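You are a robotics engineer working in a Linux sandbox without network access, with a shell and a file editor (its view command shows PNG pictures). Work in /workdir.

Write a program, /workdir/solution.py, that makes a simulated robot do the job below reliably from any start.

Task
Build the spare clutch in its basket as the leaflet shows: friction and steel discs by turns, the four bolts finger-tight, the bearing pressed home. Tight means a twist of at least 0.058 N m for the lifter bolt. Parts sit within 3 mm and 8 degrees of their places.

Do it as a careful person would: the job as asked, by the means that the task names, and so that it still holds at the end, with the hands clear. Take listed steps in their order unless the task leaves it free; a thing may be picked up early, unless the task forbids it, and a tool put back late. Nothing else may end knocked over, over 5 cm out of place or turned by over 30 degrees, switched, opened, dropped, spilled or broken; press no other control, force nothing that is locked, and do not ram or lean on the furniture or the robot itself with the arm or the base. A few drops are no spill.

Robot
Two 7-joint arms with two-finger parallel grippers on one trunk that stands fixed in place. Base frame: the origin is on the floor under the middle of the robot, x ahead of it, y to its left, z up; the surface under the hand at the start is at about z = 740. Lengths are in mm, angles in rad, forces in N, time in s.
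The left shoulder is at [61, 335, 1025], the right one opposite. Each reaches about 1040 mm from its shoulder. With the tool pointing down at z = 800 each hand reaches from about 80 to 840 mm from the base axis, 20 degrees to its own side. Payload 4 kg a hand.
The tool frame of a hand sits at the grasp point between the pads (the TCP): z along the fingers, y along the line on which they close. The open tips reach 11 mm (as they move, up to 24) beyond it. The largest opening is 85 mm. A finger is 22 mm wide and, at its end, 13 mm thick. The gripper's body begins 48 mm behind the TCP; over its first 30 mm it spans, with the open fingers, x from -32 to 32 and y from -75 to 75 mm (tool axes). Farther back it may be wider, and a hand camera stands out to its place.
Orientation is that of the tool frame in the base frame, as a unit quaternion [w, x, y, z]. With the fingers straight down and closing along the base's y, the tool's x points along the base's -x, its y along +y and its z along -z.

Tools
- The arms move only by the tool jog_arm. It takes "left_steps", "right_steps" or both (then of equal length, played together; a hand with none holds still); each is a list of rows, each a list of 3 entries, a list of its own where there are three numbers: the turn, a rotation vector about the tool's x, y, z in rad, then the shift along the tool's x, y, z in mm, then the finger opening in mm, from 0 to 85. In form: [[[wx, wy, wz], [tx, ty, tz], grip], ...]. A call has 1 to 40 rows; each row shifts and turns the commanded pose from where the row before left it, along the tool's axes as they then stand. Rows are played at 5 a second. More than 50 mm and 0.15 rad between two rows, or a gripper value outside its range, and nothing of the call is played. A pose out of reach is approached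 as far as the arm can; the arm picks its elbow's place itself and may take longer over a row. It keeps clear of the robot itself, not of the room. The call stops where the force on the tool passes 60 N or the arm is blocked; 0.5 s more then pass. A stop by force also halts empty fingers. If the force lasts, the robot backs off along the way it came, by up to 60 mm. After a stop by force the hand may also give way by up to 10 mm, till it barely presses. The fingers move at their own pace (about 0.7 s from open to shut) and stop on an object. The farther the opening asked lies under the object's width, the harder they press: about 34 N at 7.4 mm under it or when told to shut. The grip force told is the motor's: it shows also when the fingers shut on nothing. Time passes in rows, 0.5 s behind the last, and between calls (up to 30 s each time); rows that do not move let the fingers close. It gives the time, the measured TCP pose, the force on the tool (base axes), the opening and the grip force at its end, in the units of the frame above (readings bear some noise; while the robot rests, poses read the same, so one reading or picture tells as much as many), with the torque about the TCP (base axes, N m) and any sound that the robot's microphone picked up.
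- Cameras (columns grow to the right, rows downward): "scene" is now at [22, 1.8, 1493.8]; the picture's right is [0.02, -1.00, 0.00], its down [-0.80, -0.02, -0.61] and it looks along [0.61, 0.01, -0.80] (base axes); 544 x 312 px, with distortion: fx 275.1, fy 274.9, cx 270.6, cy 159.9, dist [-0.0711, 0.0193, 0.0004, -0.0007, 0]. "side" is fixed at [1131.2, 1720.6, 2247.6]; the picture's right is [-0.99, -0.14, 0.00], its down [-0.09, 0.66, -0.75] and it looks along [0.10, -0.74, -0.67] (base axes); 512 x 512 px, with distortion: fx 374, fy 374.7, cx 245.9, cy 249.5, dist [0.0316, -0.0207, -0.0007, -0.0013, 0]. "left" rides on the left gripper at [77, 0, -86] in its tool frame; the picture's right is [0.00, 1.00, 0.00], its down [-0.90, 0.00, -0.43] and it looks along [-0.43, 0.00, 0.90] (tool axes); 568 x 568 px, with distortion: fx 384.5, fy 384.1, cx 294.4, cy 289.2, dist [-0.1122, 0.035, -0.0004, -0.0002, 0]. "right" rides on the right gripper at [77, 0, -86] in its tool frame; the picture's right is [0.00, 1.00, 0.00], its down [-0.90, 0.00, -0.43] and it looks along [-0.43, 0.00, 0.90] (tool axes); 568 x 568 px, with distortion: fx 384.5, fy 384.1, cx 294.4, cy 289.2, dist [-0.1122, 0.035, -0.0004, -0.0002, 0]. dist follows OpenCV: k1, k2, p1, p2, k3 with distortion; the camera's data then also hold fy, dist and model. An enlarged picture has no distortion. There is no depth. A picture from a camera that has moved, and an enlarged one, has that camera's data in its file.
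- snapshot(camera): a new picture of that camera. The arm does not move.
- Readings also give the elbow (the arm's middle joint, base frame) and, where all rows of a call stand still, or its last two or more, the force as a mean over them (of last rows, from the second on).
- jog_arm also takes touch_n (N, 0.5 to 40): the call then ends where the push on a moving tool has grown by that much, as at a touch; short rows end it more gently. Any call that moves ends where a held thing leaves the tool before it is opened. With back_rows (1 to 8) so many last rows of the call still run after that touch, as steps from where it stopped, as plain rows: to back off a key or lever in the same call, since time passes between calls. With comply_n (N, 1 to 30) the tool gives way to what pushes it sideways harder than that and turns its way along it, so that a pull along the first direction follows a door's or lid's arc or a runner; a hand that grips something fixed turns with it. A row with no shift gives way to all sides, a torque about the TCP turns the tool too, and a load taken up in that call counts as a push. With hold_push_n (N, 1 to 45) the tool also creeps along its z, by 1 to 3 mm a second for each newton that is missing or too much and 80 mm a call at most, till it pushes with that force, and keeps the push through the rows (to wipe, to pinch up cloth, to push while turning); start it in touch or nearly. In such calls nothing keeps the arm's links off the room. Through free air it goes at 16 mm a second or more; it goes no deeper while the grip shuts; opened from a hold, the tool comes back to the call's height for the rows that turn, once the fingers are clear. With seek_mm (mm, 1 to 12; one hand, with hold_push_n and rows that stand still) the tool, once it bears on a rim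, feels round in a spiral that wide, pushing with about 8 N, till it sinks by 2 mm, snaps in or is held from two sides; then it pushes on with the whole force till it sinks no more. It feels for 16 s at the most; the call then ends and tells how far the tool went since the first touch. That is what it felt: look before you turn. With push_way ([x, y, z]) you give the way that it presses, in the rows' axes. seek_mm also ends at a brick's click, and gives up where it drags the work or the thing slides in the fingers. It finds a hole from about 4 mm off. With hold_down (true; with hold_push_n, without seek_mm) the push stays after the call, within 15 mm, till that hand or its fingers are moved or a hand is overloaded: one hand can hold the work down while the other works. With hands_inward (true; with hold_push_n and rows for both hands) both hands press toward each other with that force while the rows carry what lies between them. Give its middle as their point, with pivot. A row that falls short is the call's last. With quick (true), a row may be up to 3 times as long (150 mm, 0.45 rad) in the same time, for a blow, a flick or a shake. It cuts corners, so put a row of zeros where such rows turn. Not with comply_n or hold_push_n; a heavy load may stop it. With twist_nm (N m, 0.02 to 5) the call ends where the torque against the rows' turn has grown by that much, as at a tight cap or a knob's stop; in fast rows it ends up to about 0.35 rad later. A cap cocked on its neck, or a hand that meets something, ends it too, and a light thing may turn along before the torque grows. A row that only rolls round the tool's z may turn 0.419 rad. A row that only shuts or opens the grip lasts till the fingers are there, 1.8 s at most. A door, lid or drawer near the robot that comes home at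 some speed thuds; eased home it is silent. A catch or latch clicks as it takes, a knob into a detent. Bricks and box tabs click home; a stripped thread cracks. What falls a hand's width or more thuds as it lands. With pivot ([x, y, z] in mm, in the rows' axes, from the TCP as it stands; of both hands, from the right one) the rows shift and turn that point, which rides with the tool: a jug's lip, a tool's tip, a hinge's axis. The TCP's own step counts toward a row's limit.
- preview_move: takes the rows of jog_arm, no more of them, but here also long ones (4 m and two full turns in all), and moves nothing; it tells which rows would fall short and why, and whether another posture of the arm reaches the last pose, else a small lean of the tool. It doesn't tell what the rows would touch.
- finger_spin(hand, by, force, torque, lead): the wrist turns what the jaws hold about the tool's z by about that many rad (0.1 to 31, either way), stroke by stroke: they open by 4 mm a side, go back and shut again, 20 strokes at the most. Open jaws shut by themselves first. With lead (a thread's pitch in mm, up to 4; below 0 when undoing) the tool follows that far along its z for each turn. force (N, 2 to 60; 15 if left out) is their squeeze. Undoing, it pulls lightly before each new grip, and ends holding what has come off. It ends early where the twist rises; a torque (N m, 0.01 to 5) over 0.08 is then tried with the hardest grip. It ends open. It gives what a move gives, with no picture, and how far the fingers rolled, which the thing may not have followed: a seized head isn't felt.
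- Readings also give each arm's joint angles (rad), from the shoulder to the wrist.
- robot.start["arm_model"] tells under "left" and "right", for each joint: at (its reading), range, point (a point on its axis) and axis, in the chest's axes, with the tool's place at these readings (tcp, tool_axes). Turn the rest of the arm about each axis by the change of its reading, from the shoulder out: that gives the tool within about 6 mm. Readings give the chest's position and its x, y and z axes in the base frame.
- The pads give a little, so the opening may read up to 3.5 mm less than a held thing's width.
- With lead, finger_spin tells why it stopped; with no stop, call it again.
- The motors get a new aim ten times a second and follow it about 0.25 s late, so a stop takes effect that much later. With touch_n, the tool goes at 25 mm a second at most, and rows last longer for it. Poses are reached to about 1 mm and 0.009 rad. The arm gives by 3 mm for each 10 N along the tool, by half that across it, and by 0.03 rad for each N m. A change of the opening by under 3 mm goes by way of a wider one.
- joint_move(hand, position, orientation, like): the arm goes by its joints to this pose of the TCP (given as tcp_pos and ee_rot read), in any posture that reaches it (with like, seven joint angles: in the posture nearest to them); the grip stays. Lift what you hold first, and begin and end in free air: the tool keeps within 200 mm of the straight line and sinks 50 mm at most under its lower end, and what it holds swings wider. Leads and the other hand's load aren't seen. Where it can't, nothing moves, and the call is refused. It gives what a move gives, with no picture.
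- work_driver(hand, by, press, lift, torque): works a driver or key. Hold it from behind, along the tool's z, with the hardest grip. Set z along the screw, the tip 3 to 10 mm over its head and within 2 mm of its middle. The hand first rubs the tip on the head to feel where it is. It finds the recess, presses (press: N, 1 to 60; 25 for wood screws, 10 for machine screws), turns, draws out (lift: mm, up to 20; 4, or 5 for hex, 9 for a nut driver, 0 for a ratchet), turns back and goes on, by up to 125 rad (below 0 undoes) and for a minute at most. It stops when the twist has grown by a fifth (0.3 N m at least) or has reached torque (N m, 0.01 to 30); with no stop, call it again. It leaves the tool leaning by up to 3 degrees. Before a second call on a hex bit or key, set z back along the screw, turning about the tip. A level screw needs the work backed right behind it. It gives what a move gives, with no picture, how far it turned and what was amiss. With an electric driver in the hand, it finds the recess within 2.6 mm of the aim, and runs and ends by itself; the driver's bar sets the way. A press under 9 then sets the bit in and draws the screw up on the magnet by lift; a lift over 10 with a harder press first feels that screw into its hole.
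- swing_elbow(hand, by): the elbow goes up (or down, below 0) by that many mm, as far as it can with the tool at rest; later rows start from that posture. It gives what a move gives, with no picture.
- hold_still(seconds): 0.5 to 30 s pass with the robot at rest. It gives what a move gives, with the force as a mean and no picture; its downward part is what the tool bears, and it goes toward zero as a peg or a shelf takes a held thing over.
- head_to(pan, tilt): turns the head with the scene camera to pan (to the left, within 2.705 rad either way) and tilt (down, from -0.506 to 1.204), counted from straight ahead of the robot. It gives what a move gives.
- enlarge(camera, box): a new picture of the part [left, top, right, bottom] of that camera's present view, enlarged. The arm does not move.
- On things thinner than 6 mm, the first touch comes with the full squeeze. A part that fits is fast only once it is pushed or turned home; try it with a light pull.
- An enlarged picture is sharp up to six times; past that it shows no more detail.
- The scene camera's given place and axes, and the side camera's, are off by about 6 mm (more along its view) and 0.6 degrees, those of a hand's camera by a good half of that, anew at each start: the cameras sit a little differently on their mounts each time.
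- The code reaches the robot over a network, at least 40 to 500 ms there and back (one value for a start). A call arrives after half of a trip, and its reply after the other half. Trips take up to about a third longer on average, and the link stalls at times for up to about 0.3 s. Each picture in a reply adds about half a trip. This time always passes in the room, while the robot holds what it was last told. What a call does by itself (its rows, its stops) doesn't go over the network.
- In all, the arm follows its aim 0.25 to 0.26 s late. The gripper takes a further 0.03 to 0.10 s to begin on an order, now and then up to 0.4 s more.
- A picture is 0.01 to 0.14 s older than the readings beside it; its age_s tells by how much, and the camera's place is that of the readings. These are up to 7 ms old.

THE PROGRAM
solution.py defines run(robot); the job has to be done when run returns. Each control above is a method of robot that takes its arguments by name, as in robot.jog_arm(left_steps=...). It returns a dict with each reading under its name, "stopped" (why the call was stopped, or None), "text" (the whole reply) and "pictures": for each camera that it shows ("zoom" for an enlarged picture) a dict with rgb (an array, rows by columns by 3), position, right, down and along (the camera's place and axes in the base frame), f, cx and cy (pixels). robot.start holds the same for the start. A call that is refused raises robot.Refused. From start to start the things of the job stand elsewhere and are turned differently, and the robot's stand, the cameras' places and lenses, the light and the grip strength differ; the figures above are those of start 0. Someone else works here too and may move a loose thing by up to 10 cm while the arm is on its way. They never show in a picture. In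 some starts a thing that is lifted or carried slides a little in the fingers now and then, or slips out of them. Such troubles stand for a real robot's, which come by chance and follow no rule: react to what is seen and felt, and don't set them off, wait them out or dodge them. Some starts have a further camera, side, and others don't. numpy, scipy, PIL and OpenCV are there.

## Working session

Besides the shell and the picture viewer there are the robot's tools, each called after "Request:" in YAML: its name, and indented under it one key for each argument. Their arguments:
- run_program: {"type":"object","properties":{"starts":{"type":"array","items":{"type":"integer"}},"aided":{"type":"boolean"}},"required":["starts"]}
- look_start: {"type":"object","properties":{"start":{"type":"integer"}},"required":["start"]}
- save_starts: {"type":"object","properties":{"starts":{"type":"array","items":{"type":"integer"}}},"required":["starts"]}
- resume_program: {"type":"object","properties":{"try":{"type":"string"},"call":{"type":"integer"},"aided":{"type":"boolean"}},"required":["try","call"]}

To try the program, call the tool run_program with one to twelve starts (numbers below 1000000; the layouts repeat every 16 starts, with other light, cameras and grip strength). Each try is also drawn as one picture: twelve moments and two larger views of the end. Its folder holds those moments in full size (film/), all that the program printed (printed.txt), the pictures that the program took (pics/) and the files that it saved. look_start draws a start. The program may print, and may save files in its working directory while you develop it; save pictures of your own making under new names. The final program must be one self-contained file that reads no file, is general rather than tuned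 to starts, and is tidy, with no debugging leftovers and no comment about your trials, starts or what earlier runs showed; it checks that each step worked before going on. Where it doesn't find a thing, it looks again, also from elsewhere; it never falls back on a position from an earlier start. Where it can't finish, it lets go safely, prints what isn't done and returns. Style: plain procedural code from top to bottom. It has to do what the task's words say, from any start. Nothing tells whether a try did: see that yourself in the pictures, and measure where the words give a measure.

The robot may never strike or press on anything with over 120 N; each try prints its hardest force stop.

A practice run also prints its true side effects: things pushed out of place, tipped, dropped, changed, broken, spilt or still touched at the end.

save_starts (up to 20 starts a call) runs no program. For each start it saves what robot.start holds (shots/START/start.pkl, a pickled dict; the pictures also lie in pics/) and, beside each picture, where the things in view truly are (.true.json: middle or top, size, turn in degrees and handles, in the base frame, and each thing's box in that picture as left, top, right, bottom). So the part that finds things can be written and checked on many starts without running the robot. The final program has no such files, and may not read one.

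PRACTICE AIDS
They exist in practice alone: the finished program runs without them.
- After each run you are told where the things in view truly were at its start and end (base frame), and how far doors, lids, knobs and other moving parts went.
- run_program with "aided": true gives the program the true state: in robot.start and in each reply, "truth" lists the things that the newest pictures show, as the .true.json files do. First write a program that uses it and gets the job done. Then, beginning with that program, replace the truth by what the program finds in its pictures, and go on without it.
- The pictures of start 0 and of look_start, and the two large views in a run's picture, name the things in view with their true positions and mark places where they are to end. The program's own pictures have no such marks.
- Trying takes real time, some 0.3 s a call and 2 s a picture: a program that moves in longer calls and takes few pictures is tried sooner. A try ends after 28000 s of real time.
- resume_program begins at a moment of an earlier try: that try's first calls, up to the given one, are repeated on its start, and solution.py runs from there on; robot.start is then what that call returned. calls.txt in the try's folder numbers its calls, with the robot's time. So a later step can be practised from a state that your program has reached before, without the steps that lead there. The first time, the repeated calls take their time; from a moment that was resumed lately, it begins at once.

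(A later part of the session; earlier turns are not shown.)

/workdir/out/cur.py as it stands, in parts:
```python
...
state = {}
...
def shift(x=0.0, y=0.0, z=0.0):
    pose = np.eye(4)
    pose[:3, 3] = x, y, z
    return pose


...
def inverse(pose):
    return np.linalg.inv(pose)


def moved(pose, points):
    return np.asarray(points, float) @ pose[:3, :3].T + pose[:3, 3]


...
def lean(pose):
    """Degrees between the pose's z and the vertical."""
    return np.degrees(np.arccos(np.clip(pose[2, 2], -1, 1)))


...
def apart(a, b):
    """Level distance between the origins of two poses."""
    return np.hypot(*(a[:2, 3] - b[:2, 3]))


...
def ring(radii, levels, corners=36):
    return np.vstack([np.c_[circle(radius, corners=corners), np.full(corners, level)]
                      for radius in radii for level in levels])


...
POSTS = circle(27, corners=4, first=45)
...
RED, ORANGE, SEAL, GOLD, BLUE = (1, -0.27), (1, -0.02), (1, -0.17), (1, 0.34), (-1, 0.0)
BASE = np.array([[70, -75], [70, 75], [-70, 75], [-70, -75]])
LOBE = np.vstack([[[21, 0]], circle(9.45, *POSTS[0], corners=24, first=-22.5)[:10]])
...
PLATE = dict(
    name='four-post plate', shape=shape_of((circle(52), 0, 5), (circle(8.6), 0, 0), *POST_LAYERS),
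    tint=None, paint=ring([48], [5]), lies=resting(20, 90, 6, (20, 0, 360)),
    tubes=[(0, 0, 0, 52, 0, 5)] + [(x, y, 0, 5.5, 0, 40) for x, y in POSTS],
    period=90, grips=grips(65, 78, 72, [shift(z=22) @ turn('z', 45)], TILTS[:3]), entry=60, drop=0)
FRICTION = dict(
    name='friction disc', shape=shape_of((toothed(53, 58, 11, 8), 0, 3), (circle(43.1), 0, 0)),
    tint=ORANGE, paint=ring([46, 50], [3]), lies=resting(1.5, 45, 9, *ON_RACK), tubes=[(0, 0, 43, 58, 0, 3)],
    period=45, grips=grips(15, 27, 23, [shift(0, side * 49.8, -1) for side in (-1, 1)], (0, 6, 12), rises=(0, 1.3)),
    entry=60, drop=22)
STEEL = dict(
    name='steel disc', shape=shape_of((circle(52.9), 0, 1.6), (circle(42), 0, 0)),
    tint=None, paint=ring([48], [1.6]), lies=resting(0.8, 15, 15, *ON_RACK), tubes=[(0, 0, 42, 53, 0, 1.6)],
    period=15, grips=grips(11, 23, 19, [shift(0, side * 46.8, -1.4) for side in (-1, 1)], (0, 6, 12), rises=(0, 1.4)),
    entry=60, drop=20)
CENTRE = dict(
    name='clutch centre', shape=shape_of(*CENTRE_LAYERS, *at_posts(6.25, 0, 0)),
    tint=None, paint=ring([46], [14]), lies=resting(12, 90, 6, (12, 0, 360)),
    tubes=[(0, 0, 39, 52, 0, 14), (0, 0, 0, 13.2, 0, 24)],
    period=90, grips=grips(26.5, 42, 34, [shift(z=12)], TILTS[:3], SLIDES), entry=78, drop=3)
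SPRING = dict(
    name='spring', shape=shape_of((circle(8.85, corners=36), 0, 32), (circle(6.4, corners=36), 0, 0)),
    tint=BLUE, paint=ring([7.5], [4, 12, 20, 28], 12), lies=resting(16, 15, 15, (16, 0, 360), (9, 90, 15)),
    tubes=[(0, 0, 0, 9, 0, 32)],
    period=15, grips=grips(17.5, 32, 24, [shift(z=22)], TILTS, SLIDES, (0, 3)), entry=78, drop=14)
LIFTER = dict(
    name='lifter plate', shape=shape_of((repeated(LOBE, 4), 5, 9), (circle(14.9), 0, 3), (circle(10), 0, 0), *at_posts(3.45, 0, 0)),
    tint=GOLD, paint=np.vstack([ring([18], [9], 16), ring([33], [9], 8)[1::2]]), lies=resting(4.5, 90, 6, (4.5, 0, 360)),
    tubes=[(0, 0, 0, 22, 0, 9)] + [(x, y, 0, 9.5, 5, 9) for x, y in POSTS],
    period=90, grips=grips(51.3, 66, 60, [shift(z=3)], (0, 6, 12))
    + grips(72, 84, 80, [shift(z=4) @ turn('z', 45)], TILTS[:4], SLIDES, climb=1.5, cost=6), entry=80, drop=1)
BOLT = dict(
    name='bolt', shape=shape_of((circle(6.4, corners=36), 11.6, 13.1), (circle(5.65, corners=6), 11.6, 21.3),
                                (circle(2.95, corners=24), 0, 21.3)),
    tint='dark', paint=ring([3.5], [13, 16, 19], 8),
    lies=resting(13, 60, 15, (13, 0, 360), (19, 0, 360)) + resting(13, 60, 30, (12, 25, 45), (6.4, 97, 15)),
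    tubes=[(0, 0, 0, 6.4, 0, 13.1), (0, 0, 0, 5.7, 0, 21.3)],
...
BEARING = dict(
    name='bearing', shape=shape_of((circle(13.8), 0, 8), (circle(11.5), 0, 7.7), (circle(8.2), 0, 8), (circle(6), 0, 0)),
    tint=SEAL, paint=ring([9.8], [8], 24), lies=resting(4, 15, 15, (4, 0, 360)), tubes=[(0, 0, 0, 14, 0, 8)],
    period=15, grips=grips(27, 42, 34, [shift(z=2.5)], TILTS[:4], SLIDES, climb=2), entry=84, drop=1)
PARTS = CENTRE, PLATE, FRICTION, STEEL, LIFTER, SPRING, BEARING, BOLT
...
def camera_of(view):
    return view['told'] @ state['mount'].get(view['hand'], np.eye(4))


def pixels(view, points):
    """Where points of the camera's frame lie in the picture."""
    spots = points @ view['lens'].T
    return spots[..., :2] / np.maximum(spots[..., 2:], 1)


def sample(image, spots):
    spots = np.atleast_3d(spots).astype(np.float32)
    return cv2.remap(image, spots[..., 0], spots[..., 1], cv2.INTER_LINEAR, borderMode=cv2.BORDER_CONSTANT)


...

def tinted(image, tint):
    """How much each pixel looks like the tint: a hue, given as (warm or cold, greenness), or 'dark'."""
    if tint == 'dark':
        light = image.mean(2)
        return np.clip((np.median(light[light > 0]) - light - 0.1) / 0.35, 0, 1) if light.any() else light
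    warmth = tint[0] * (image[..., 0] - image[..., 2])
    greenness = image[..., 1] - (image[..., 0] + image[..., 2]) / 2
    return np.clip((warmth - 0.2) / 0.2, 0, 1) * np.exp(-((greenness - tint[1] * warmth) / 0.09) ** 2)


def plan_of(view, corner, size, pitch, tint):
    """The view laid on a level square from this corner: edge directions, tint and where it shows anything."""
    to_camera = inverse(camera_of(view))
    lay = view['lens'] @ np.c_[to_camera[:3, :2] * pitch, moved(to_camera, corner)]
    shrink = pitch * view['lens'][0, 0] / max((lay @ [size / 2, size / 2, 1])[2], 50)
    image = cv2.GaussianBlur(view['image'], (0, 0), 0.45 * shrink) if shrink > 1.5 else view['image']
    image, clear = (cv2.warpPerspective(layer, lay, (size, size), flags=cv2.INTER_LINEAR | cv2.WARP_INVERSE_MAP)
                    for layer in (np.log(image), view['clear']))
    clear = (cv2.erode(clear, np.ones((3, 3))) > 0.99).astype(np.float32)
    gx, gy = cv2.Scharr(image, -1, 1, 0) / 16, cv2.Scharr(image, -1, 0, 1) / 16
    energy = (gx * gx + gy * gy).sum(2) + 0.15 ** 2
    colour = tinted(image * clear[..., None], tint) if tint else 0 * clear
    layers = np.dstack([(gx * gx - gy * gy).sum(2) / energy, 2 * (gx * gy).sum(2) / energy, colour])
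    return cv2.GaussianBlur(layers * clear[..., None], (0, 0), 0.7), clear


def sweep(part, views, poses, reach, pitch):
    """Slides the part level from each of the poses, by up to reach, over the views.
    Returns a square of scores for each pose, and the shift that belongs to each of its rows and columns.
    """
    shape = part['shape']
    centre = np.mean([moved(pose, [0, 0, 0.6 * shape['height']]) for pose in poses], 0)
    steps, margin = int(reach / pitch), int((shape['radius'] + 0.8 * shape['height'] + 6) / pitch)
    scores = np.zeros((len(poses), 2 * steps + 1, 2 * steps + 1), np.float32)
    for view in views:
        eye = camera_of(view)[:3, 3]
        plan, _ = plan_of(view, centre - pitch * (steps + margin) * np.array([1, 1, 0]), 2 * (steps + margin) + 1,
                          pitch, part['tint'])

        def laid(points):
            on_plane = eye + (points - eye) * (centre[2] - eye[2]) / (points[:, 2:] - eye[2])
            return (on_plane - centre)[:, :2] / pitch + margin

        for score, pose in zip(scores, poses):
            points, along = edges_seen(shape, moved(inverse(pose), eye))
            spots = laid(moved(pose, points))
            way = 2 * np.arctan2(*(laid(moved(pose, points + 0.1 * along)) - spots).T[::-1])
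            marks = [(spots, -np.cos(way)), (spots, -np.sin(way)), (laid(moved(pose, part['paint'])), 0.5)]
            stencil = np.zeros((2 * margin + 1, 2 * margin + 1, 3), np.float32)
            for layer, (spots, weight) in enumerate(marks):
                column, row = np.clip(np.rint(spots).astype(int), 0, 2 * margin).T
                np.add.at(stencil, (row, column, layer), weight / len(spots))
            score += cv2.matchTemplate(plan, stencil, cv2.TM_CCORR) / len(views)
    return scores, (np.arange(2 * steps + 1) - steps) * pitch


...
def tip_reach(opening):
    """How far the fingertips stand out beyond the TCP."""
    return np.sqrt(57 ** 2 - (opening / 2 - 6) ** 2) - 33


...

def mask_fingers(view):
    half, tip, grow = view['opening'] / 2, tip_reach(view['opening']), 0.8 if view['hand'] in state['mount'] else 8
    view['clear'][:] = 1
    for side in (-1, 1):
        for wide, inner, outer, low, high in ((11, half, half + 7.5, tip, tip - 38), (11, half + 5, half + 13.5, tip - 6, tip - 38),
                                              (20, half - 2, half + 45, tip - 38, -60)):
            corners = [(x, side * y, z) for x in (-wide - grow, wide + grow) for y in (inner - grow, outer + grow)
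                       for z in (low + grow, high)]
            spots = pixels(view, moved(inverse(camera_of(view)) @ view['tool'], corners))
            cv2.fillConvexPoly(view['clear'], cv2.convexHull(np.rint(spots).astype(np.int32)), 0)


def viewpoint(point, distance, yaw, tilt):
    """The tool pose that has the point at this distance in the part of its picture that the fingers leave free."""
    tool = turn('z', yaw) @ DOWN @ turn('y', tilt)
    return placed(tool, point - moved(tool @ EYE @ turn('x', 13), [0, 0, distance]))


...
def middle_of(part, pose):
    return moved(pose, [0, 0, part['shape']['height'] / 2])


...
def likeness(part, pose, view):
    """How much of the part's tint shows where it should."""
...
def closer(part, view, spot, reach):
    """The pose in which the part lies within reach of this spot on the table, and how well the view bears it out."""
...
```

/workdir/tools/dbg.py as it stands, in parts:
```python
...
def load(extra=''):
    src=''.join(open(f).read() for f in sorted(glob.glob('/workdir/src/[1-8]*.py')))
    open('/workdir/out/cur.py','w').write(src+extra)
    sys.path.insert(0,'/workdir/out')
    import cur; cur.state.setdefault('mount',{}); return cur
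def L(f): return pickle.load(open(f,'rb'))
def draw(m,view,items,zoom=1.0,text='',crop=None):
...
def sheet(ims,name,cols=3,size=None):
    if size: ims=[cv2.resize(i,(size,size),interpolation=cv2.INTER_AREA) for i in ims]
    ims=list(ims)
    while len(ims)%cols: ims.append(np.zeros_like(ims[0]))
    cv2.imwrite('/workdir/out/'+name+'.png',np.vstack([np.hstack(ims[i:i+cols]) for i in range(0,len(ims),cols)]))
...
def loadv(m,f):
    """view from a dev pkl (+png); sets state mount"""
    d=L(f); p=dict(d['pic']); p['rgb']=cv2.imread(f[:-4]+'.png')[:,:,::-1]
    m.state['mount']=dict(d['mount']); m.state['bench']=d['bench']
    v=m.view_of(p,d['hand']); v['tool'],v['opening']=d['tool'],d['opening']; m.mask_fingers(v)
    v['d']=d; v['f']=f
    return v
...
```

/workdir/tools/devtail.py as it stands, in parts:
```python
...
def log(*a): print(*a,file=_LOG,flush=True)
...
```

```bash
cd /workdir && sleep 20; cat > out/st.py <<'E'
import pickle,glob,numpy as np,sys
R=[r for f in glob.glob('/workdir/out/det_*.pkl') for r in pickle.load(open(f,'rb'))]
for p in sorted({r['part'] for r in R}):
    T=[r for r in R if r['part']==p and r['near']==p and r['d']<8]; F=[r for r in R if r['part']==p and not(r['near']==p and r['d']<8)]
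    f=lambda r:'%.2f/%.2f/%.2f/%.1f'%(r['coarse'],r['sup'],r['like'],r['shown'])
    print(p,len(T),len(F)); print('  T',' '.join(f(r)+('(l%d:%d)'%(r['lean'],r['tl']) if abs(r['lean']-r['tl'])>4 else '') for r in sorted(T,key=lambda r:r['sup'])[:9]))
    print('  Tc',' '.join(f(r) for r in sorted(T,key=lambda r:r['coarse'])[:6]))
    print('  F',' '.join(f(r)+':%s%d'%(r['near'][:3],r['d']) for r in sorted(F,key=lambda r:-r['sup'])[:9]))
    print('  Fc',' '.join(f(r)+':%s%d'%(r['near'][:3],r['d']) for r in sorted(F,key=lambda r:-r['coarse'])[:7]))
E
python out/st.py
```

```text
bearing 0 72
  T 
  Tc 
  F 0.59/0.90/0.70/0.6:spr78 1.21/0.89/0.74/1.0:bol234 1.19/0.85/0.87/1.0:spr79 1.28/0.83/0.93/1.0:bol234 1.20/0.83/0.97/1.0:bol50 1.18/0.81/0.63/1.0:spr78 1.00/0.81/0.95/0.9:bol50 1.13/0.79/0.95/1.0:bol51 0.68/0.54/0.00/1.0:clu7
  Fc 1.28/0.83/0.93/1.0:bol234 1.21/0.89/0.74/1.0:bol234 1.20/0.83/0.97/1.0:bol50 1.19/0.85/0.87/1.0:spr79 1.18/0.81/0.63/1.0:spr78 1.13/0.79/0.95/1.0:bol51 1.00/0.81/0.95/0.9:bol50
bolt 13 155
  T 1.11/0.62/1.00/1.0 1.18/0.68/1.00/1.0 1.07/0.69/1.00/1.0 1.08/0.70/1.00/1.0 1.17/0.71/1.00/1.0 1.12/0.71/1.00/1.0 1.01/0.72/1.00/1.0 1.13/0.73/1.00/1.0 1.17/0.74/1.00/1.0
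  Tc 1.01/0.72/1.00/1.0 1.06/0.74/1.00/1.0 1.07/0.69/1.00/1.0 1.08/0.78/1.00/1.0 1.08/0.78/1.00/1.0 1.08/0.70/1.00/1.0
  F 1.21/0.74/1.00/1.0:spr82 1.17/0.71/1.00/1.0:spr9 1.25/0.71/1.00/1.0:bol234 1.23/0.71/1.00/1.0:bol235 1.23/0.70/0.93/1.0:spr78 1.16/0.69/0.90/1.0:bol50 1.19/0.68/0.94/1.0:bol52 1.16/0.67/0.96/1.0:bol50 1.06/0.65/1.00/1.0:spr7
  Fc 1.26/0.56/1.00/1.0:spr4 1.26/0.61/1.00/1.0:spr0 1.26/0.52/1.00/1.0:clu2 1.25/0.46/1.00/1.0:clu2 1.25/0.71/1.00/1.0:bol234 1.23/0.71/1.00/1.0:bol235 1.23/0.70/0.93/1.0:spr78
clutch centre 6 54
  T 0.33/0.74/1.00/0.6 0.70/0.74/1.00/1.0 0.66/0.76/1.00/1.0 0.60/0.78/1.00/1.0 0.37/0.81/1.00/0.7 0.21/0.82/1.00/0.4
  Tc 0.21/0.82/1.00/0.4 0.33/0.74/1.00/0.6 0.37/0.81/1.00/0.7 0.60/0.78/1.00/1.0 0.66/0.76/1.00/1.0 0.70/0.74/1.00/1.0
  F 0.26/0.34/1.00/0.8:ste0 0.38/0.33/1.00/1.0:fri4 0.28/0.32/1.00/0.6:ste1 0.50/0.32/1.00/1.0:ste2 0.23/0.32/1.00/0.5:ste4 0.20/0.32/1.00/0.6:fri3 0.46/0.32/1.00/1.0:ste1 0.51/0.32/1.00/1.0:ste1 0.38/0.32/1.00/1.0:ste1
  Fc 0.54/0.29/1.00/1.0:fou1 0.52/0.31/1.00/1.0:ste1 0.51/0.27/1.00/1.0:ste1 0.51/0.32/1.00/1.0:ste1 0.50/0.32/1.00/1.0:ste2 0.46/0.32/1.00/1.0:ste1 0.42/0.26/1.00/1.0:ste1
four-post plate 3 55
  T 0.48/0.78/1.00/1.0 0.47/0.83/1.00/1.0 0.52/0.85/1.00/1.0
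  Tc 0.47/0.83/1.00/1.0 0.48/0.78/1.00/1.0 0.52/0.85/1.00/1.0
  F 0.23/0.52/1.00/0.3:clu6 0.34/0.49/1.00/0.7:clu1 0.19/0.46/1.00/0.3:clu6 0.15/0.44/1.00/0.4:clu1 0.27/0.40/1.00/0.6:clu2 0.38/0.38/1.00/1.0:ste1 0.17/0.37/1.00/0.5:ste1 0.57/0.34/1.00/1.0:clu1 0.24/0.33/1.00/0.6:ste1
  Fc 0.57/0.34/1.00/1.0:clu1 0.45/0.27/1.00/1.0:clu3 0.43/0.29/1.00/1.0:clu1 0.43/0.29/1.00/1.0:ste0 0.41/0.26/1.00/1.0:ste2 0.38/0.38/1.00/1.0:ste1 0.35/0.33/1.00/1.0:ste0
friction disc 18 48
  T 0.67/0.62/0.95/0.8 0.45/0.65/0.95/0.5 0.83/0.66/0.92/1.0 0.91/0.69/0.91/1.0 0.81/0.70/0.81/1.0 0.61/0.71/0.98/0.7 0.59/0.73/0.97/0.8 0.84/0.73/0.98/1.0 0.83/0.73/0.98/1.0
  Tc 0.39/0.76/0.95/0.5 0.41/0.76/0.95/0.5 0.45/0.65/0.95/0.5 0.59/0.73/0.97/0.8 0.61/0.71/0.98/0.7 0.67/0.62/0.95/0.8
  F 0.31/0.68/0.00/0.5:ste2 0.37/0.66/0.00/0.6:ste1 0.30/0.65/0.00/0.5:ste1 0.67/0.64/0.00/1.0:ste0 0.60/0.62/0.00/1.0:ste1 0.58/0.61/0.00/1.0:fou0 0.65/0.59/0.00/1.0:ste0 0.61/0.59/0.00/1.0:ste1 0.50/0.58/0.00/1.0:ste1
  Fc 0.67/0.64/0.00/1.0:ste0 0.66/0.53/0.00/1.0:ste2 0.65/0.59/0.00/1.0:ste0 0.61/0.59/0.00/1.0:ste1 0.60/0.62/0.00/1.0:ste1 0.58/0.61/0.00/1.0:fou0 0.57/0.43/0.00/1.0:clu2
lifter plate 6 65
  T 1.12/0.68/0.92/1.0 1.04/0.74/0.94/0.9 1.09/0.78/0.94/1.0 1.10/0.80/0.96/1.0 0.33/0.83/0.75/0.4 1.12/0.88/0.84/1.0
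  Tc 0.33/0.83/0.75/0.4 1.04/0.74/0.94/0.9 1.09/0.78/0.94/1.0 1.10/0.80/0.96/1.0 1.12/0.68/0.92/1.0 1.12/0.88/0.84/1.0
  F 0.23/0.37/0.00/0.6:spr83 0.33/0.36/0.00/0.7:clu4 0.38/0.34/0.00/1.0:clu7 0.22/0.34/0.00/0.7:bol49 0.30/0.34/0.00/0.9:spr79 0.30/0.32/0.00/0.9:bol231 0.17/0.32/0.00/0.6:clu2 0.32/0.30/0.00/1.0:clu7 0.35/0.30/0.00/1.0:clu2
  Fc 0.38/0.34/0.00/1.0:clu7 0.37/0.25/0.00/1.0:bol234 0.35/0.30/0.00/1.0:spr78 0.35/0.30/0.00/1.0:clu2 0.33/0.23/0.00/1.0:fou1 0.33/0.26/0.05/1.0:fri72 0.33/0.36/0.00/0.7:clu4
spring 17 151
  T 0.87/0.64/0.93/1.0 0.96/0.67/0.94/1.0 0.78/0.71/0.98/1.0 0.84/0.71/0.95/1.0 0.88/0.71/0.97/1.0 0.95/0.71/0.92/1.0 0.84/0.73/0.90/1.0 0.84/0.73/0.93/1.0 0.86/0.74/0.87/1.0
  Tc 0.46/0.81/0.89/0.7 0.62/0.84/0.96/0.5 0.67/0.76/0.97/0.8 0.71/0.85/0.87/0.9 0.78/0.71/0.98/1.0 0.84/0.75/0.96/1.0
  F 0.38/0.81/0.00/0.5:lif107 0.54/0.78/0.00/1.0:spr48 0.49/0.76/0.00/1.0:spr56 0.46/0.76/0.00/1.0:spr56 0.49/0.74/0.00/1.0:bol49 0.38/0.74/0.00/0.6:lif115 0.50/0.74/0.00/0.7:lif167 0.46/0.72/0.00/0.7:clu94 0.48/0.71/0.00/0.7:fou116
  Fc 0.77/0.52/0.00/1.0:bol229 0.74/0.55/0.00/1.0:spr70 0.74/0.50/0.00/1.0:bol225 0.70/0.37/0.00/1.0:clu12 0.67/0.46/0.00/1.0:clu3 0.67/0.42/0.00/0.8:clu5 0.64/0.54/0.00/1.0:clu5
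steel disc 14 55
  T 0.81/0.71/1.00/1.0 0.49/0.71/1.00/0.8 0.76/0.72/1.00/1.0 0.53/0.77/1.00/0.7 0.30/0.77/1.00/0.4 0.49/0.78/1.00/0.6 0.64/0.78/1.00/0.9 0.60/0.82/1.00/1.0 0.37/0.82/1.00/0.5
  Tc 0.30/0.77/1.00/0.4 0.37/0.82/1.00/0.5 0.38/0.86/1.00/0.5 0.45/0.87/1.00/0.7 0.49/0.78/1.00/0.6 0.49/0.71/1.00/0.8
  F 0.54/0.78/1.00/1.0:fri0 0.51/0.78/1.00/1.0:fri0 0.45/0.77/1.00/1.0:fri2 0.43/0.75/1.00/1.0:fri1 0.40/0.75/1.00/1.0:fri1 0.46/0.74/1.00/0.9:fri1 0.44/0.74/1.00/1.0:fri1 0.41/0.73/1.00/1.0:fri1 0.43/0.71/1.00/1.0:fri1
  Fc 0.76/0.54/1.00/1.0:clu4 0.76/0.49/1.00/1.0:clu3 0.75/0.70/1.00/1.0:fou3 0.75/0.54/1.00/1.0:clu2 0.54/0.78/1.00/1.0:fri0 0.53/0.43/1.00/1.0:fou1 0.51/0.78/1.00/1.0:fri0
```

```bash
cd /workdir && python - <<'E'
p='src/30_vision.py'; s=open(p).read()
old=s[s.index("def tinted"):s.index("def plan_of")]
new='''def tinted(image, tint):
    """How much each pixel looks like the tint: a hue, given as (warm or cold, greenness), or 'dark'."""
    warmth = image[..., 0] - image[..., 2]
    if tint == 'dark':
        light = image.mean(2)
        shade = np.median(light[light > 0]) - light if light.any() else light
        return np.clip((shade - 0.1) / 0.35, 0, 1) * np.exp(-(warmth / 0.35) ** 4)
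    greenness = image[..., 1] - (image[..., 0] + image[..., 2]) / 2
    return np.clip((tint[0] * warmth - 0.2) / 0.2, 0, 1) * np.exp(-((greenness - tint[0] * tint[1] * warmth) / 0.09) ** 2)


'''
s=s.replace(old,new).replace("part['paint'])), 0.5)]","part['paint'])), 1.0)]")
s=s.replace("plan, _ = plan_of(","plan = plan_of(").replace("(0, 0), 0.7), clear","(0, 0), 0.7)").replace("edge directions, tint and where it shows anything.","two layers of edge directions and one of the tint.")
open(p,'w').write(s)
p='src/25_parts.py'; s=open(p).read()
s=s.replace("tubes=[(0, 0, 0, 22, 0, 9)] + [(x, y, 0, 9.5, 5, 9) for x, y in POSTS]","tubes=[(0, 0, 0, 18, 0, 9)] + [(k * x, k * y, 0, radius, 5, 9) for x, y in POSTS for k, radius in ((1, 9.5), (0.6, 13))]")
open(p,'w').write(s)
p='src/50_look.py'; s=open(p).read()
old=s[s.index("def mask_fingers"):s.index("def viewpoint")]
new='''def hide(view, pose, xs, ys, zs):
    """Masks a box of the pose's frame out of the view."""
    corners = moved(inverse(camera_of(view)) @ pose, [(x, y, z) for x in xs for y in ys for z in zs])
    points = np.linspace(corners[:, None], corners[None], 12).reshape(-1, 3)
    spots = np.rint(pixels(view, points[points[:, 2] > 20])).astype(np.int32)
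    if len(spots):
        cv2.fillConvexPoly(view['clear'], cv2.convexHull(spots), 0)


def mask_fingers(view):
    half, tip, grow = view['opening'] / 2, tip_reach(view['opening']), 0.8 if view['hand'] in state['mount'] else 8
    for side in (-1, 1):
        for wide, inner, outer, low, high in ((11, 0, 7.5, 0, -38), (11, 5, 13.5, -6, -38), (20, -2, 45, -38, -80)):
            hide(view, view['tool'], (-wide - grow, wide + grow), (side * (half + inner - grow), side * (half + outer + grow)),
                 (tip + low + grow, tip + high))


'''
s=s.replace(old,new); open(p,'w').write(s)
E
cat >> src/55_find.py <<'E'


def crowded(thing, others):
    """Whether the thing is off the table, or where the basket or one of the others is."""
    middle = middle_of(thing['part'], thing['pose'])
    x, y, _ = moved(inverse(state['bench']), middle)
    if not (-130 < x < 445 and -565 < y < 480) or np.hypot(x, y) < 70 or np.hypot(abs(x) - 59, abs(y) - 64) < 9:
        return True
    return any(np.hypot(*(middle - middle_of(other['part'], other['pose']))[:2]) < other['part']['tubes'][0][3] + 4
               for other in others)


def notice(view, point, reach):
    """Brings the list of loose things up to date with what the view shows within reach of the point."""
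    hide(view, state['bench'] @ LEAFLET, (0, 5), (-215, 215), (0, 305))
    table = shift(*point[:2], state['bench'][2, 3])
    things = []
    for part in PARTS:
        pitch = np.clip(part['shape']['radius'] / 12, 1.5, 2.5)
        few = part['lies'][::len(part['lies']) // 6 + 1]
        scores, offsets = sweep(part, [view], [table @ lie for lie in few], reach, pitch)
        scores, across = scores.max(0), 2 * int(part['shape']['radius'] / pitch) + 1
        peaks = (scores == cv2.dilate(scores, np.ones((across, across)))) & (scores > (0.85 if part['tint'] else 0.3))
        for row, column in np.argwhere(peaks)[np.argsort(-scores[peaks])]:
            spot = shift(offsets[column], offsets[row]) @ table
            if not crowded(dict(part=part, pose=spot), things):
                pose, support = closer(part, view, spot, 14)
                thing = dict(part=part, pose=pose, view=view, merit=support * likeness(part, pose, view))
                if support > 0.55 and thing['merit'] > 0.3 and not crowded(thing, things):
                    things.append(thing)
        for thing in state['things']:
            if thing['part'] is part and not crowded(thing, things) and not in_sight(thing, view, point, reach):
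                things.append(thing)
    state['things'] = things


def in_sight(thing, view, point, reach):
    part, pose = thing['part'], thing['pose']
    rim = moved(pose, ring([part['shape']['radius'] + 4], [0, part['shape']['height']], 12))
    clear = sample(view['clear'], pixels(view, moved(inverse(camera_of(view)), rim))[None])
    return clear.min() > 0.99 and np.abs(pose[:2, 3] - point[:2]).max() < reach - 15
E
sed -i "s/^BASE = np.array/LEAFLET = shift(243) @ turn('y', 29)\nBASE = np.array/" src/25_parts.py
cat > out/det.py <<'E'
import sys,time; sys.path.insert(0,'/workdir/tools')
from dbg import *
m=load()
from cur import *
from layouts import things
NM={'four-post plate':PLATE,'friction disc':FRICTION,'plain steel disc':STEEL,'clutch centre':CENTRE,'lifter plate':LIFTER,'clutch spring':SPRING,'lifter bolt':BOLT,'orange ball bearing':BEARING}
for s in map(int,sys.argv[1:]):
    TT={(t['name'],tuple(t['centre'])):t for t in things(s)}
    fs=sorted(glob.glob('/workdir/runs/014_start%d/v*.pkl'%s))
    for f in fs:
        for t in L(f)['truth'] or []: TT[(t['name'],tuple(t['centre']))]=t
    TT=[t for t in TT.values() if t['name'] in NM]; state['things']=[]; t0=time.process_time()
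    for f in fs:
        if L(f)['tag']!='survey': continue
        v=loadv(m,f); notice(v,v['d']['point'],190)
        out=[]
        for th in state['things']:
            if th['view'] is not v: continue
            mid=middle_of(th['part'],th['pose']); c=[t for t in TT if NM[t['name']] is th['part'] and np.hypot(*(t['centre'][:2]-mid[:2]))<6]
            if not c and th['part'] is not BEARING: out.append('FALSE %s %s m%.2f l%d'%(th['part']['name'],(mid-state['bench'][:3,3]).round(),th['merit'],lean(th['pose'])))
            elif c and abs(lean(th['pose'])-c[0]['tilt'])>4: out.append('lean %s %d:%d'%(th['part']['name'],lean(th['pose']),c[0]['tilt']))
        for t in TT:
            p=NM[t['name']]; P=shift(*t['centre'][:2],t['foot_top_z'][0])
            if in_sight(dict(part=p,pose=P),v,v['d']['point'],190) and not any(th['view'] is v and th['part'] is p and apart(th['pose'],P)<8 for th in state['things']): out.append('MISS %s %s'%(p['name'],(P[:3,3]-state['bench'][:3,3]).round()))
        if out: print('   ',f[-8:-4],'; '.join(out))
    print(s,'%.0fs'%(time.process_time()-t0),[sum(th['part'] is p for th in state['things']) for p in PARTS],'min merit %.2f'%min(th['merit'] for th in state['things']),flush=True)
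E
export OMP_NUM_THREADS=1 OPENBLAS_NUM_THREADS=1; (timeout 560 python out/det.py 0 1 2 3 5 > out/d0.txt 2>&1 &) ; sleep 2; timeout 560 python out/det.py 6 8 10 12 14 15 > out/d1.txt 2>&1; cat out/d0.txt out/d1.txt
```

```text
0 101s [1, 1, 3, 2, 1, 4, 1, 4] min merit 0.46
    v007 FALSE bolt [ 111. -105.   10.] m0.61 l24
1 90s [1, 1, 3, 2, 1, 4, 1, 4] min merit 0.56
    v006 FALSE steel disc [150.  29.  13.] m0.69 l0
2 105s [1, 1, 3, 2, 1, 4, 1, 4] min merit 0.47
3 94s [1, 1, 3, 2, 1, 4, 1, 4] min merit 0.45
    v009 FALSE bolt [-55. 104.   7.] m0.52 l106
5 101s [1, 1, 3, 2, 1, 4, 1, 5] min merit 0.52
    v006 FALSE bolt [ -6. -73.   7.] m0.41 l103
6 101s [1, 1, 3, 2, 1, 4, 1, 4] min merit 0.59
    v006 FALSE steel disc [  89. -163.    1.] m0.63 l0
8 94s [1, 1, 3, 2, 1, 4, 1, 4] min merit 0.54
10 95s [1, 1, 3, 2, 1, 4, 1, 4] min merit 0.48
    v025 lean bolt 26:0
12 93s [1, 1, 3, 2, 1, 4, 1, 4] min merit 0.52
14 91s [1, 1, 3, 2, 1, 4, 1, 4] min merit 0.47
    v006 FALSE bolt [158.  76.   8.] m0.51 l103
15 72s [1, 1, 3, 2, 1, 4, 1, 4] min merit 0.54
```

```bash
cd /workdir && export OMP_NUM_THREADS=1 OPENBLAS_NUM_THREADS=1; cat > out/p1.py <<'E'
import sys,time; sys.path.insert(0,'/workdir/tools')
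from dbg import *
m=load()
from cur import *
oc=m.closer; ims=[]
def cl(part,view,spot,reach):
    t=time.process_time(); r=oc(part,view,spot,reach); print(part['name'],(spot[:3,3]-state['bench'][:3,3]).round(),'%.2f %.2f %.1fs'%(r[1],likeness(part,r[0],view),time.process_time()-t),end='; '); return r
m.closer=cl
for f in ('5/v006','5/v007','5/v025','5/v026','5/v028'):
    state['things']=[]; v=loadv(m,'/workdir/runs/014_start%s.pkl'%f); t=time.process_time(); notice(v,v['d']['point'],190); print('\n',f,time.process_time()-t)
    ims.append(draw(m,v,[(t['part']['shape'],t['pose']) for t in state['things']]))
    d=tinted(np.log(v['image'])*v['clear'][...,None],'dark'); ims.append(np.dstack([(d*255).astype(np.uint8)]*3))
sheet(ims,'a',4,480)
E
python out/p1.py
```

```text
clutch centre [-25. 160.   0.] 0.35 1.00 0.2s; four-post plate [-27. 150.   0.] 0.31 1.00 0.2s; steel disc [-22. 163.   0.] 0.89 1.00 0.2s; spring [-95. -84.   0.] 0.68 0.90 0.3s; bolt [104. 138.   0.] 0.33 0.93 0.5s; bolt [-49. 109.   0.] 0.32 0.94 0.5s; bolt [106. -12.   0.] 0.30 0.78 0.5s; bolt [103.  -5.   0.] 0.38 0.84 0.5s; bolt [101.  10.   0.] 0.43 0.88 0.5s; bolt [ -1. -78.   0.] 0.24 0.29 0.5s; bolt [-20. -77.   0.] 0.24 0.34 0.5s; bolt [122. -33.   0.] 0.35 0.74 0.5s; bolt [ 37. -77.   0.] 0.32 0.01 0.5s; bolt [ 55. -75.   0.] 0.56 0.04 0.6s; bolt [128. 211.   0.] 0.39 0.37 0.5s; bolt [130. 114.   0.] 0.34 0.52 0.5s; bolt [-130.  -93.    0.] 0.41 0.84 0.5s; bolt [139.  70.   0.] 0.46 0.50 0.5s; bolt [-59. -75.   0.] 0.48 0.19 0.5s; bolt [113. 103.   0.] 0.44 0.56 0.5s; 
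 5/v006 10.423891937999999
clutch centre [148.  29.   0.] 0.27 1.00 0.2s; clutch centre [150. 177.   0.] 0.26 1.00 0.2s; friction disc [150.  29.   0.] 0.80 0.99 0.4s; friction disc [150. 177.   0.] 0.85 0.98 0.4s; bolt [ 125. -108.    0.] 0.50 1.00 0.6s; bolt [  6. 111.   0.] 0.43 0.89 0.5s; bolt [137. -36.   0.] 0.37 0.40 0.5s; bolt [176.  87.   0.] 0.52 0.78 0.5s; bolt [150. -35.   0.] 0.28 0.53 0.5s; 
 5/v007 4.6760709559999984
clutch centre [ -38. -185.    0.] 0.28 1.00 0.2s; four-post plate [ -35. -185.    0.] 0.76 1.00 0.2s; steel disc [ 135. -145.    0.] 0.54 1.00 0.2s; spring [  39. -325.    0.] 0.73 0.98 0.3s; spring [-99. -78.   0.] 0.75 0.98 0.3s; spring [ 144. -258.    0.] 0.62 0.98 0.3s; bolt [ 117. -148.    0.] 0.53 1.00 0.4s; bolt [   2. -306.    0.] 0.68 0.96 0.4s; bolt [-127. -291.    0.] 0.33 0.98 0.5s; bolt [-126. -199.    0.] 0.22 1.00 0.5s; bolt [ 149. -195.    0.] 0.39 0.87 0.5s; bolt [ -1. -85.   0.] 0.43 0.69 0.5s; bolt [  98. -177.    0.] 0.38 0.72 0.5s; bolt [ 36. -84.   0.] 0.51 0.63 0.6s; bolt [ 18. -84.   0.] 0.51 0.63 0.6s; bolt [-21. -84.   0.] 0.43 0.69 0.6s; bolt [ 59. -84.   0.] 0.57 0.51 0.5s; 
 5/v025 8.118763741999999
spring [  39. -313.    0.] 0.78 0.98 0.3s; spring [ 110. -345.    0.] 0.77 0.98 0.3s; bolt [ 156. -456.    0.] 0.69 0.98 0.5s; bolt [ -57. -433.    0.] 0.63 0.99 0.5s; bolt [ 128. -403.    0.] 0.67 0.99 0.4s; bolt [   2. -303.    0.] 0.72 0.99 0.5s; bolt [-126. -450.    0.] 0.44 0.83 0.5s; bolt [ -21. -562.    0.] 0.44 0.75 0.6s; bolt [  32. -562.    0.] 0.44 0.73 0.6s; bolt [  -7. -562.    0.] 0.44 0.75 0.5s; bolt [  45. -562.    0.] 0.44 0.72 0.6s; bolt [  12. -562.    0.] 0.44 0.73 0.6s; bolt [ -87. -562.    0.] 0.46 0.71 0.5s; bolt [  86. -562.    0.] 0.51 0.69 0.6s; bolt [ -63. -562.    0.] 0.45 0.72 0.6s; bolt [-103.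 -562.    0.] 0.45 0.71 0.6s; bolt [  62. -562.    0.] 0.44 0.69 0.6s; bolt [ -42. -562.    0.] 0.44 0.76 0.6s; bolt [ -40. -411.    0.] 0.35 0.96 0.6s; bolt [ -27. -411.    0.] 0.39 0.98 0.6s; bolt [ -57. -411.    0.] 0.35 0.96 0.6s; bolt [  69. -406.    0.] 0.35 0.97 0.6s; bolt [  38. -409.    0.] 0.38 0.98 0.6s; bolt [  -7. -411.    0.] 0.39 0.98 0.6s; bolt [-126. -360.    0.] 0.09 1.00 0.4s; bolt [  20. -409.    0.] 0.38 0.98 0.6s; bolt [ 110. -360.    0.] 0.49 0.61 0.5s; bolt [  41. -333.    0.] 0.23 0.78 0.6s; bolt [-126. -423.    0.] 0.13 0.98 0.6s; bolt [  -1. -367.    0.] 0.36 0.77 0.6s; bolt [  38. -367.    0.] 0.34 0.66 0.6s; 
 5/v026 17.49034118
clutch centre [ 142. -135.    0.] 0.77 1.00 0.2s; clutch centre [ 317. -305.    0.] 0.18 1.00 0.3s; lifter plate [ 317. -308.    0.] 0.84 0.97 0.2s; spring [ 135. -254.    0.] 0.76 0.98 0.3s; bearing [ 199. -260.    0.] 0.89 0.89 0.1s; bolt [ 322. -273.    0.] 0.43 0.69 0.6s; bolt [ 327. -282.    0.] 0.43 0.69 0.5s; bolt [ 339. -285.    0.] 0.43 0.69 0.6s; bolt [ 304. -273.    0.] 0.38 0.19 0.6s; bolt [ 141. -267.    0.] 0.45 0.84 0.5s; bolt [ 343. -318.    0.] 0.27 0.89 0.6s; bolt [ 378. -219.    0.] 0.29 0.69 0.6s; bolt [ 361. -213.    0.] 0.29 0.69 0.6s; bolt [ 336. -213.    0.] 0.33 0.64 0.6s; bolt [ 309. -213.    0.] 0.34 0.63 0.6s; bolt [ 315. -332.    0.] 0.33 0.71 0.7s; bolt [ 292. -300.    0.] 0.41 0.56 0.6s; bolt [ 399. -213.    0.] 0.30 0.64 0.6s; bolt [ 297. -288.    0.] 0.37 0.95 0.6s; 
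 5/v028 10.120088099
```

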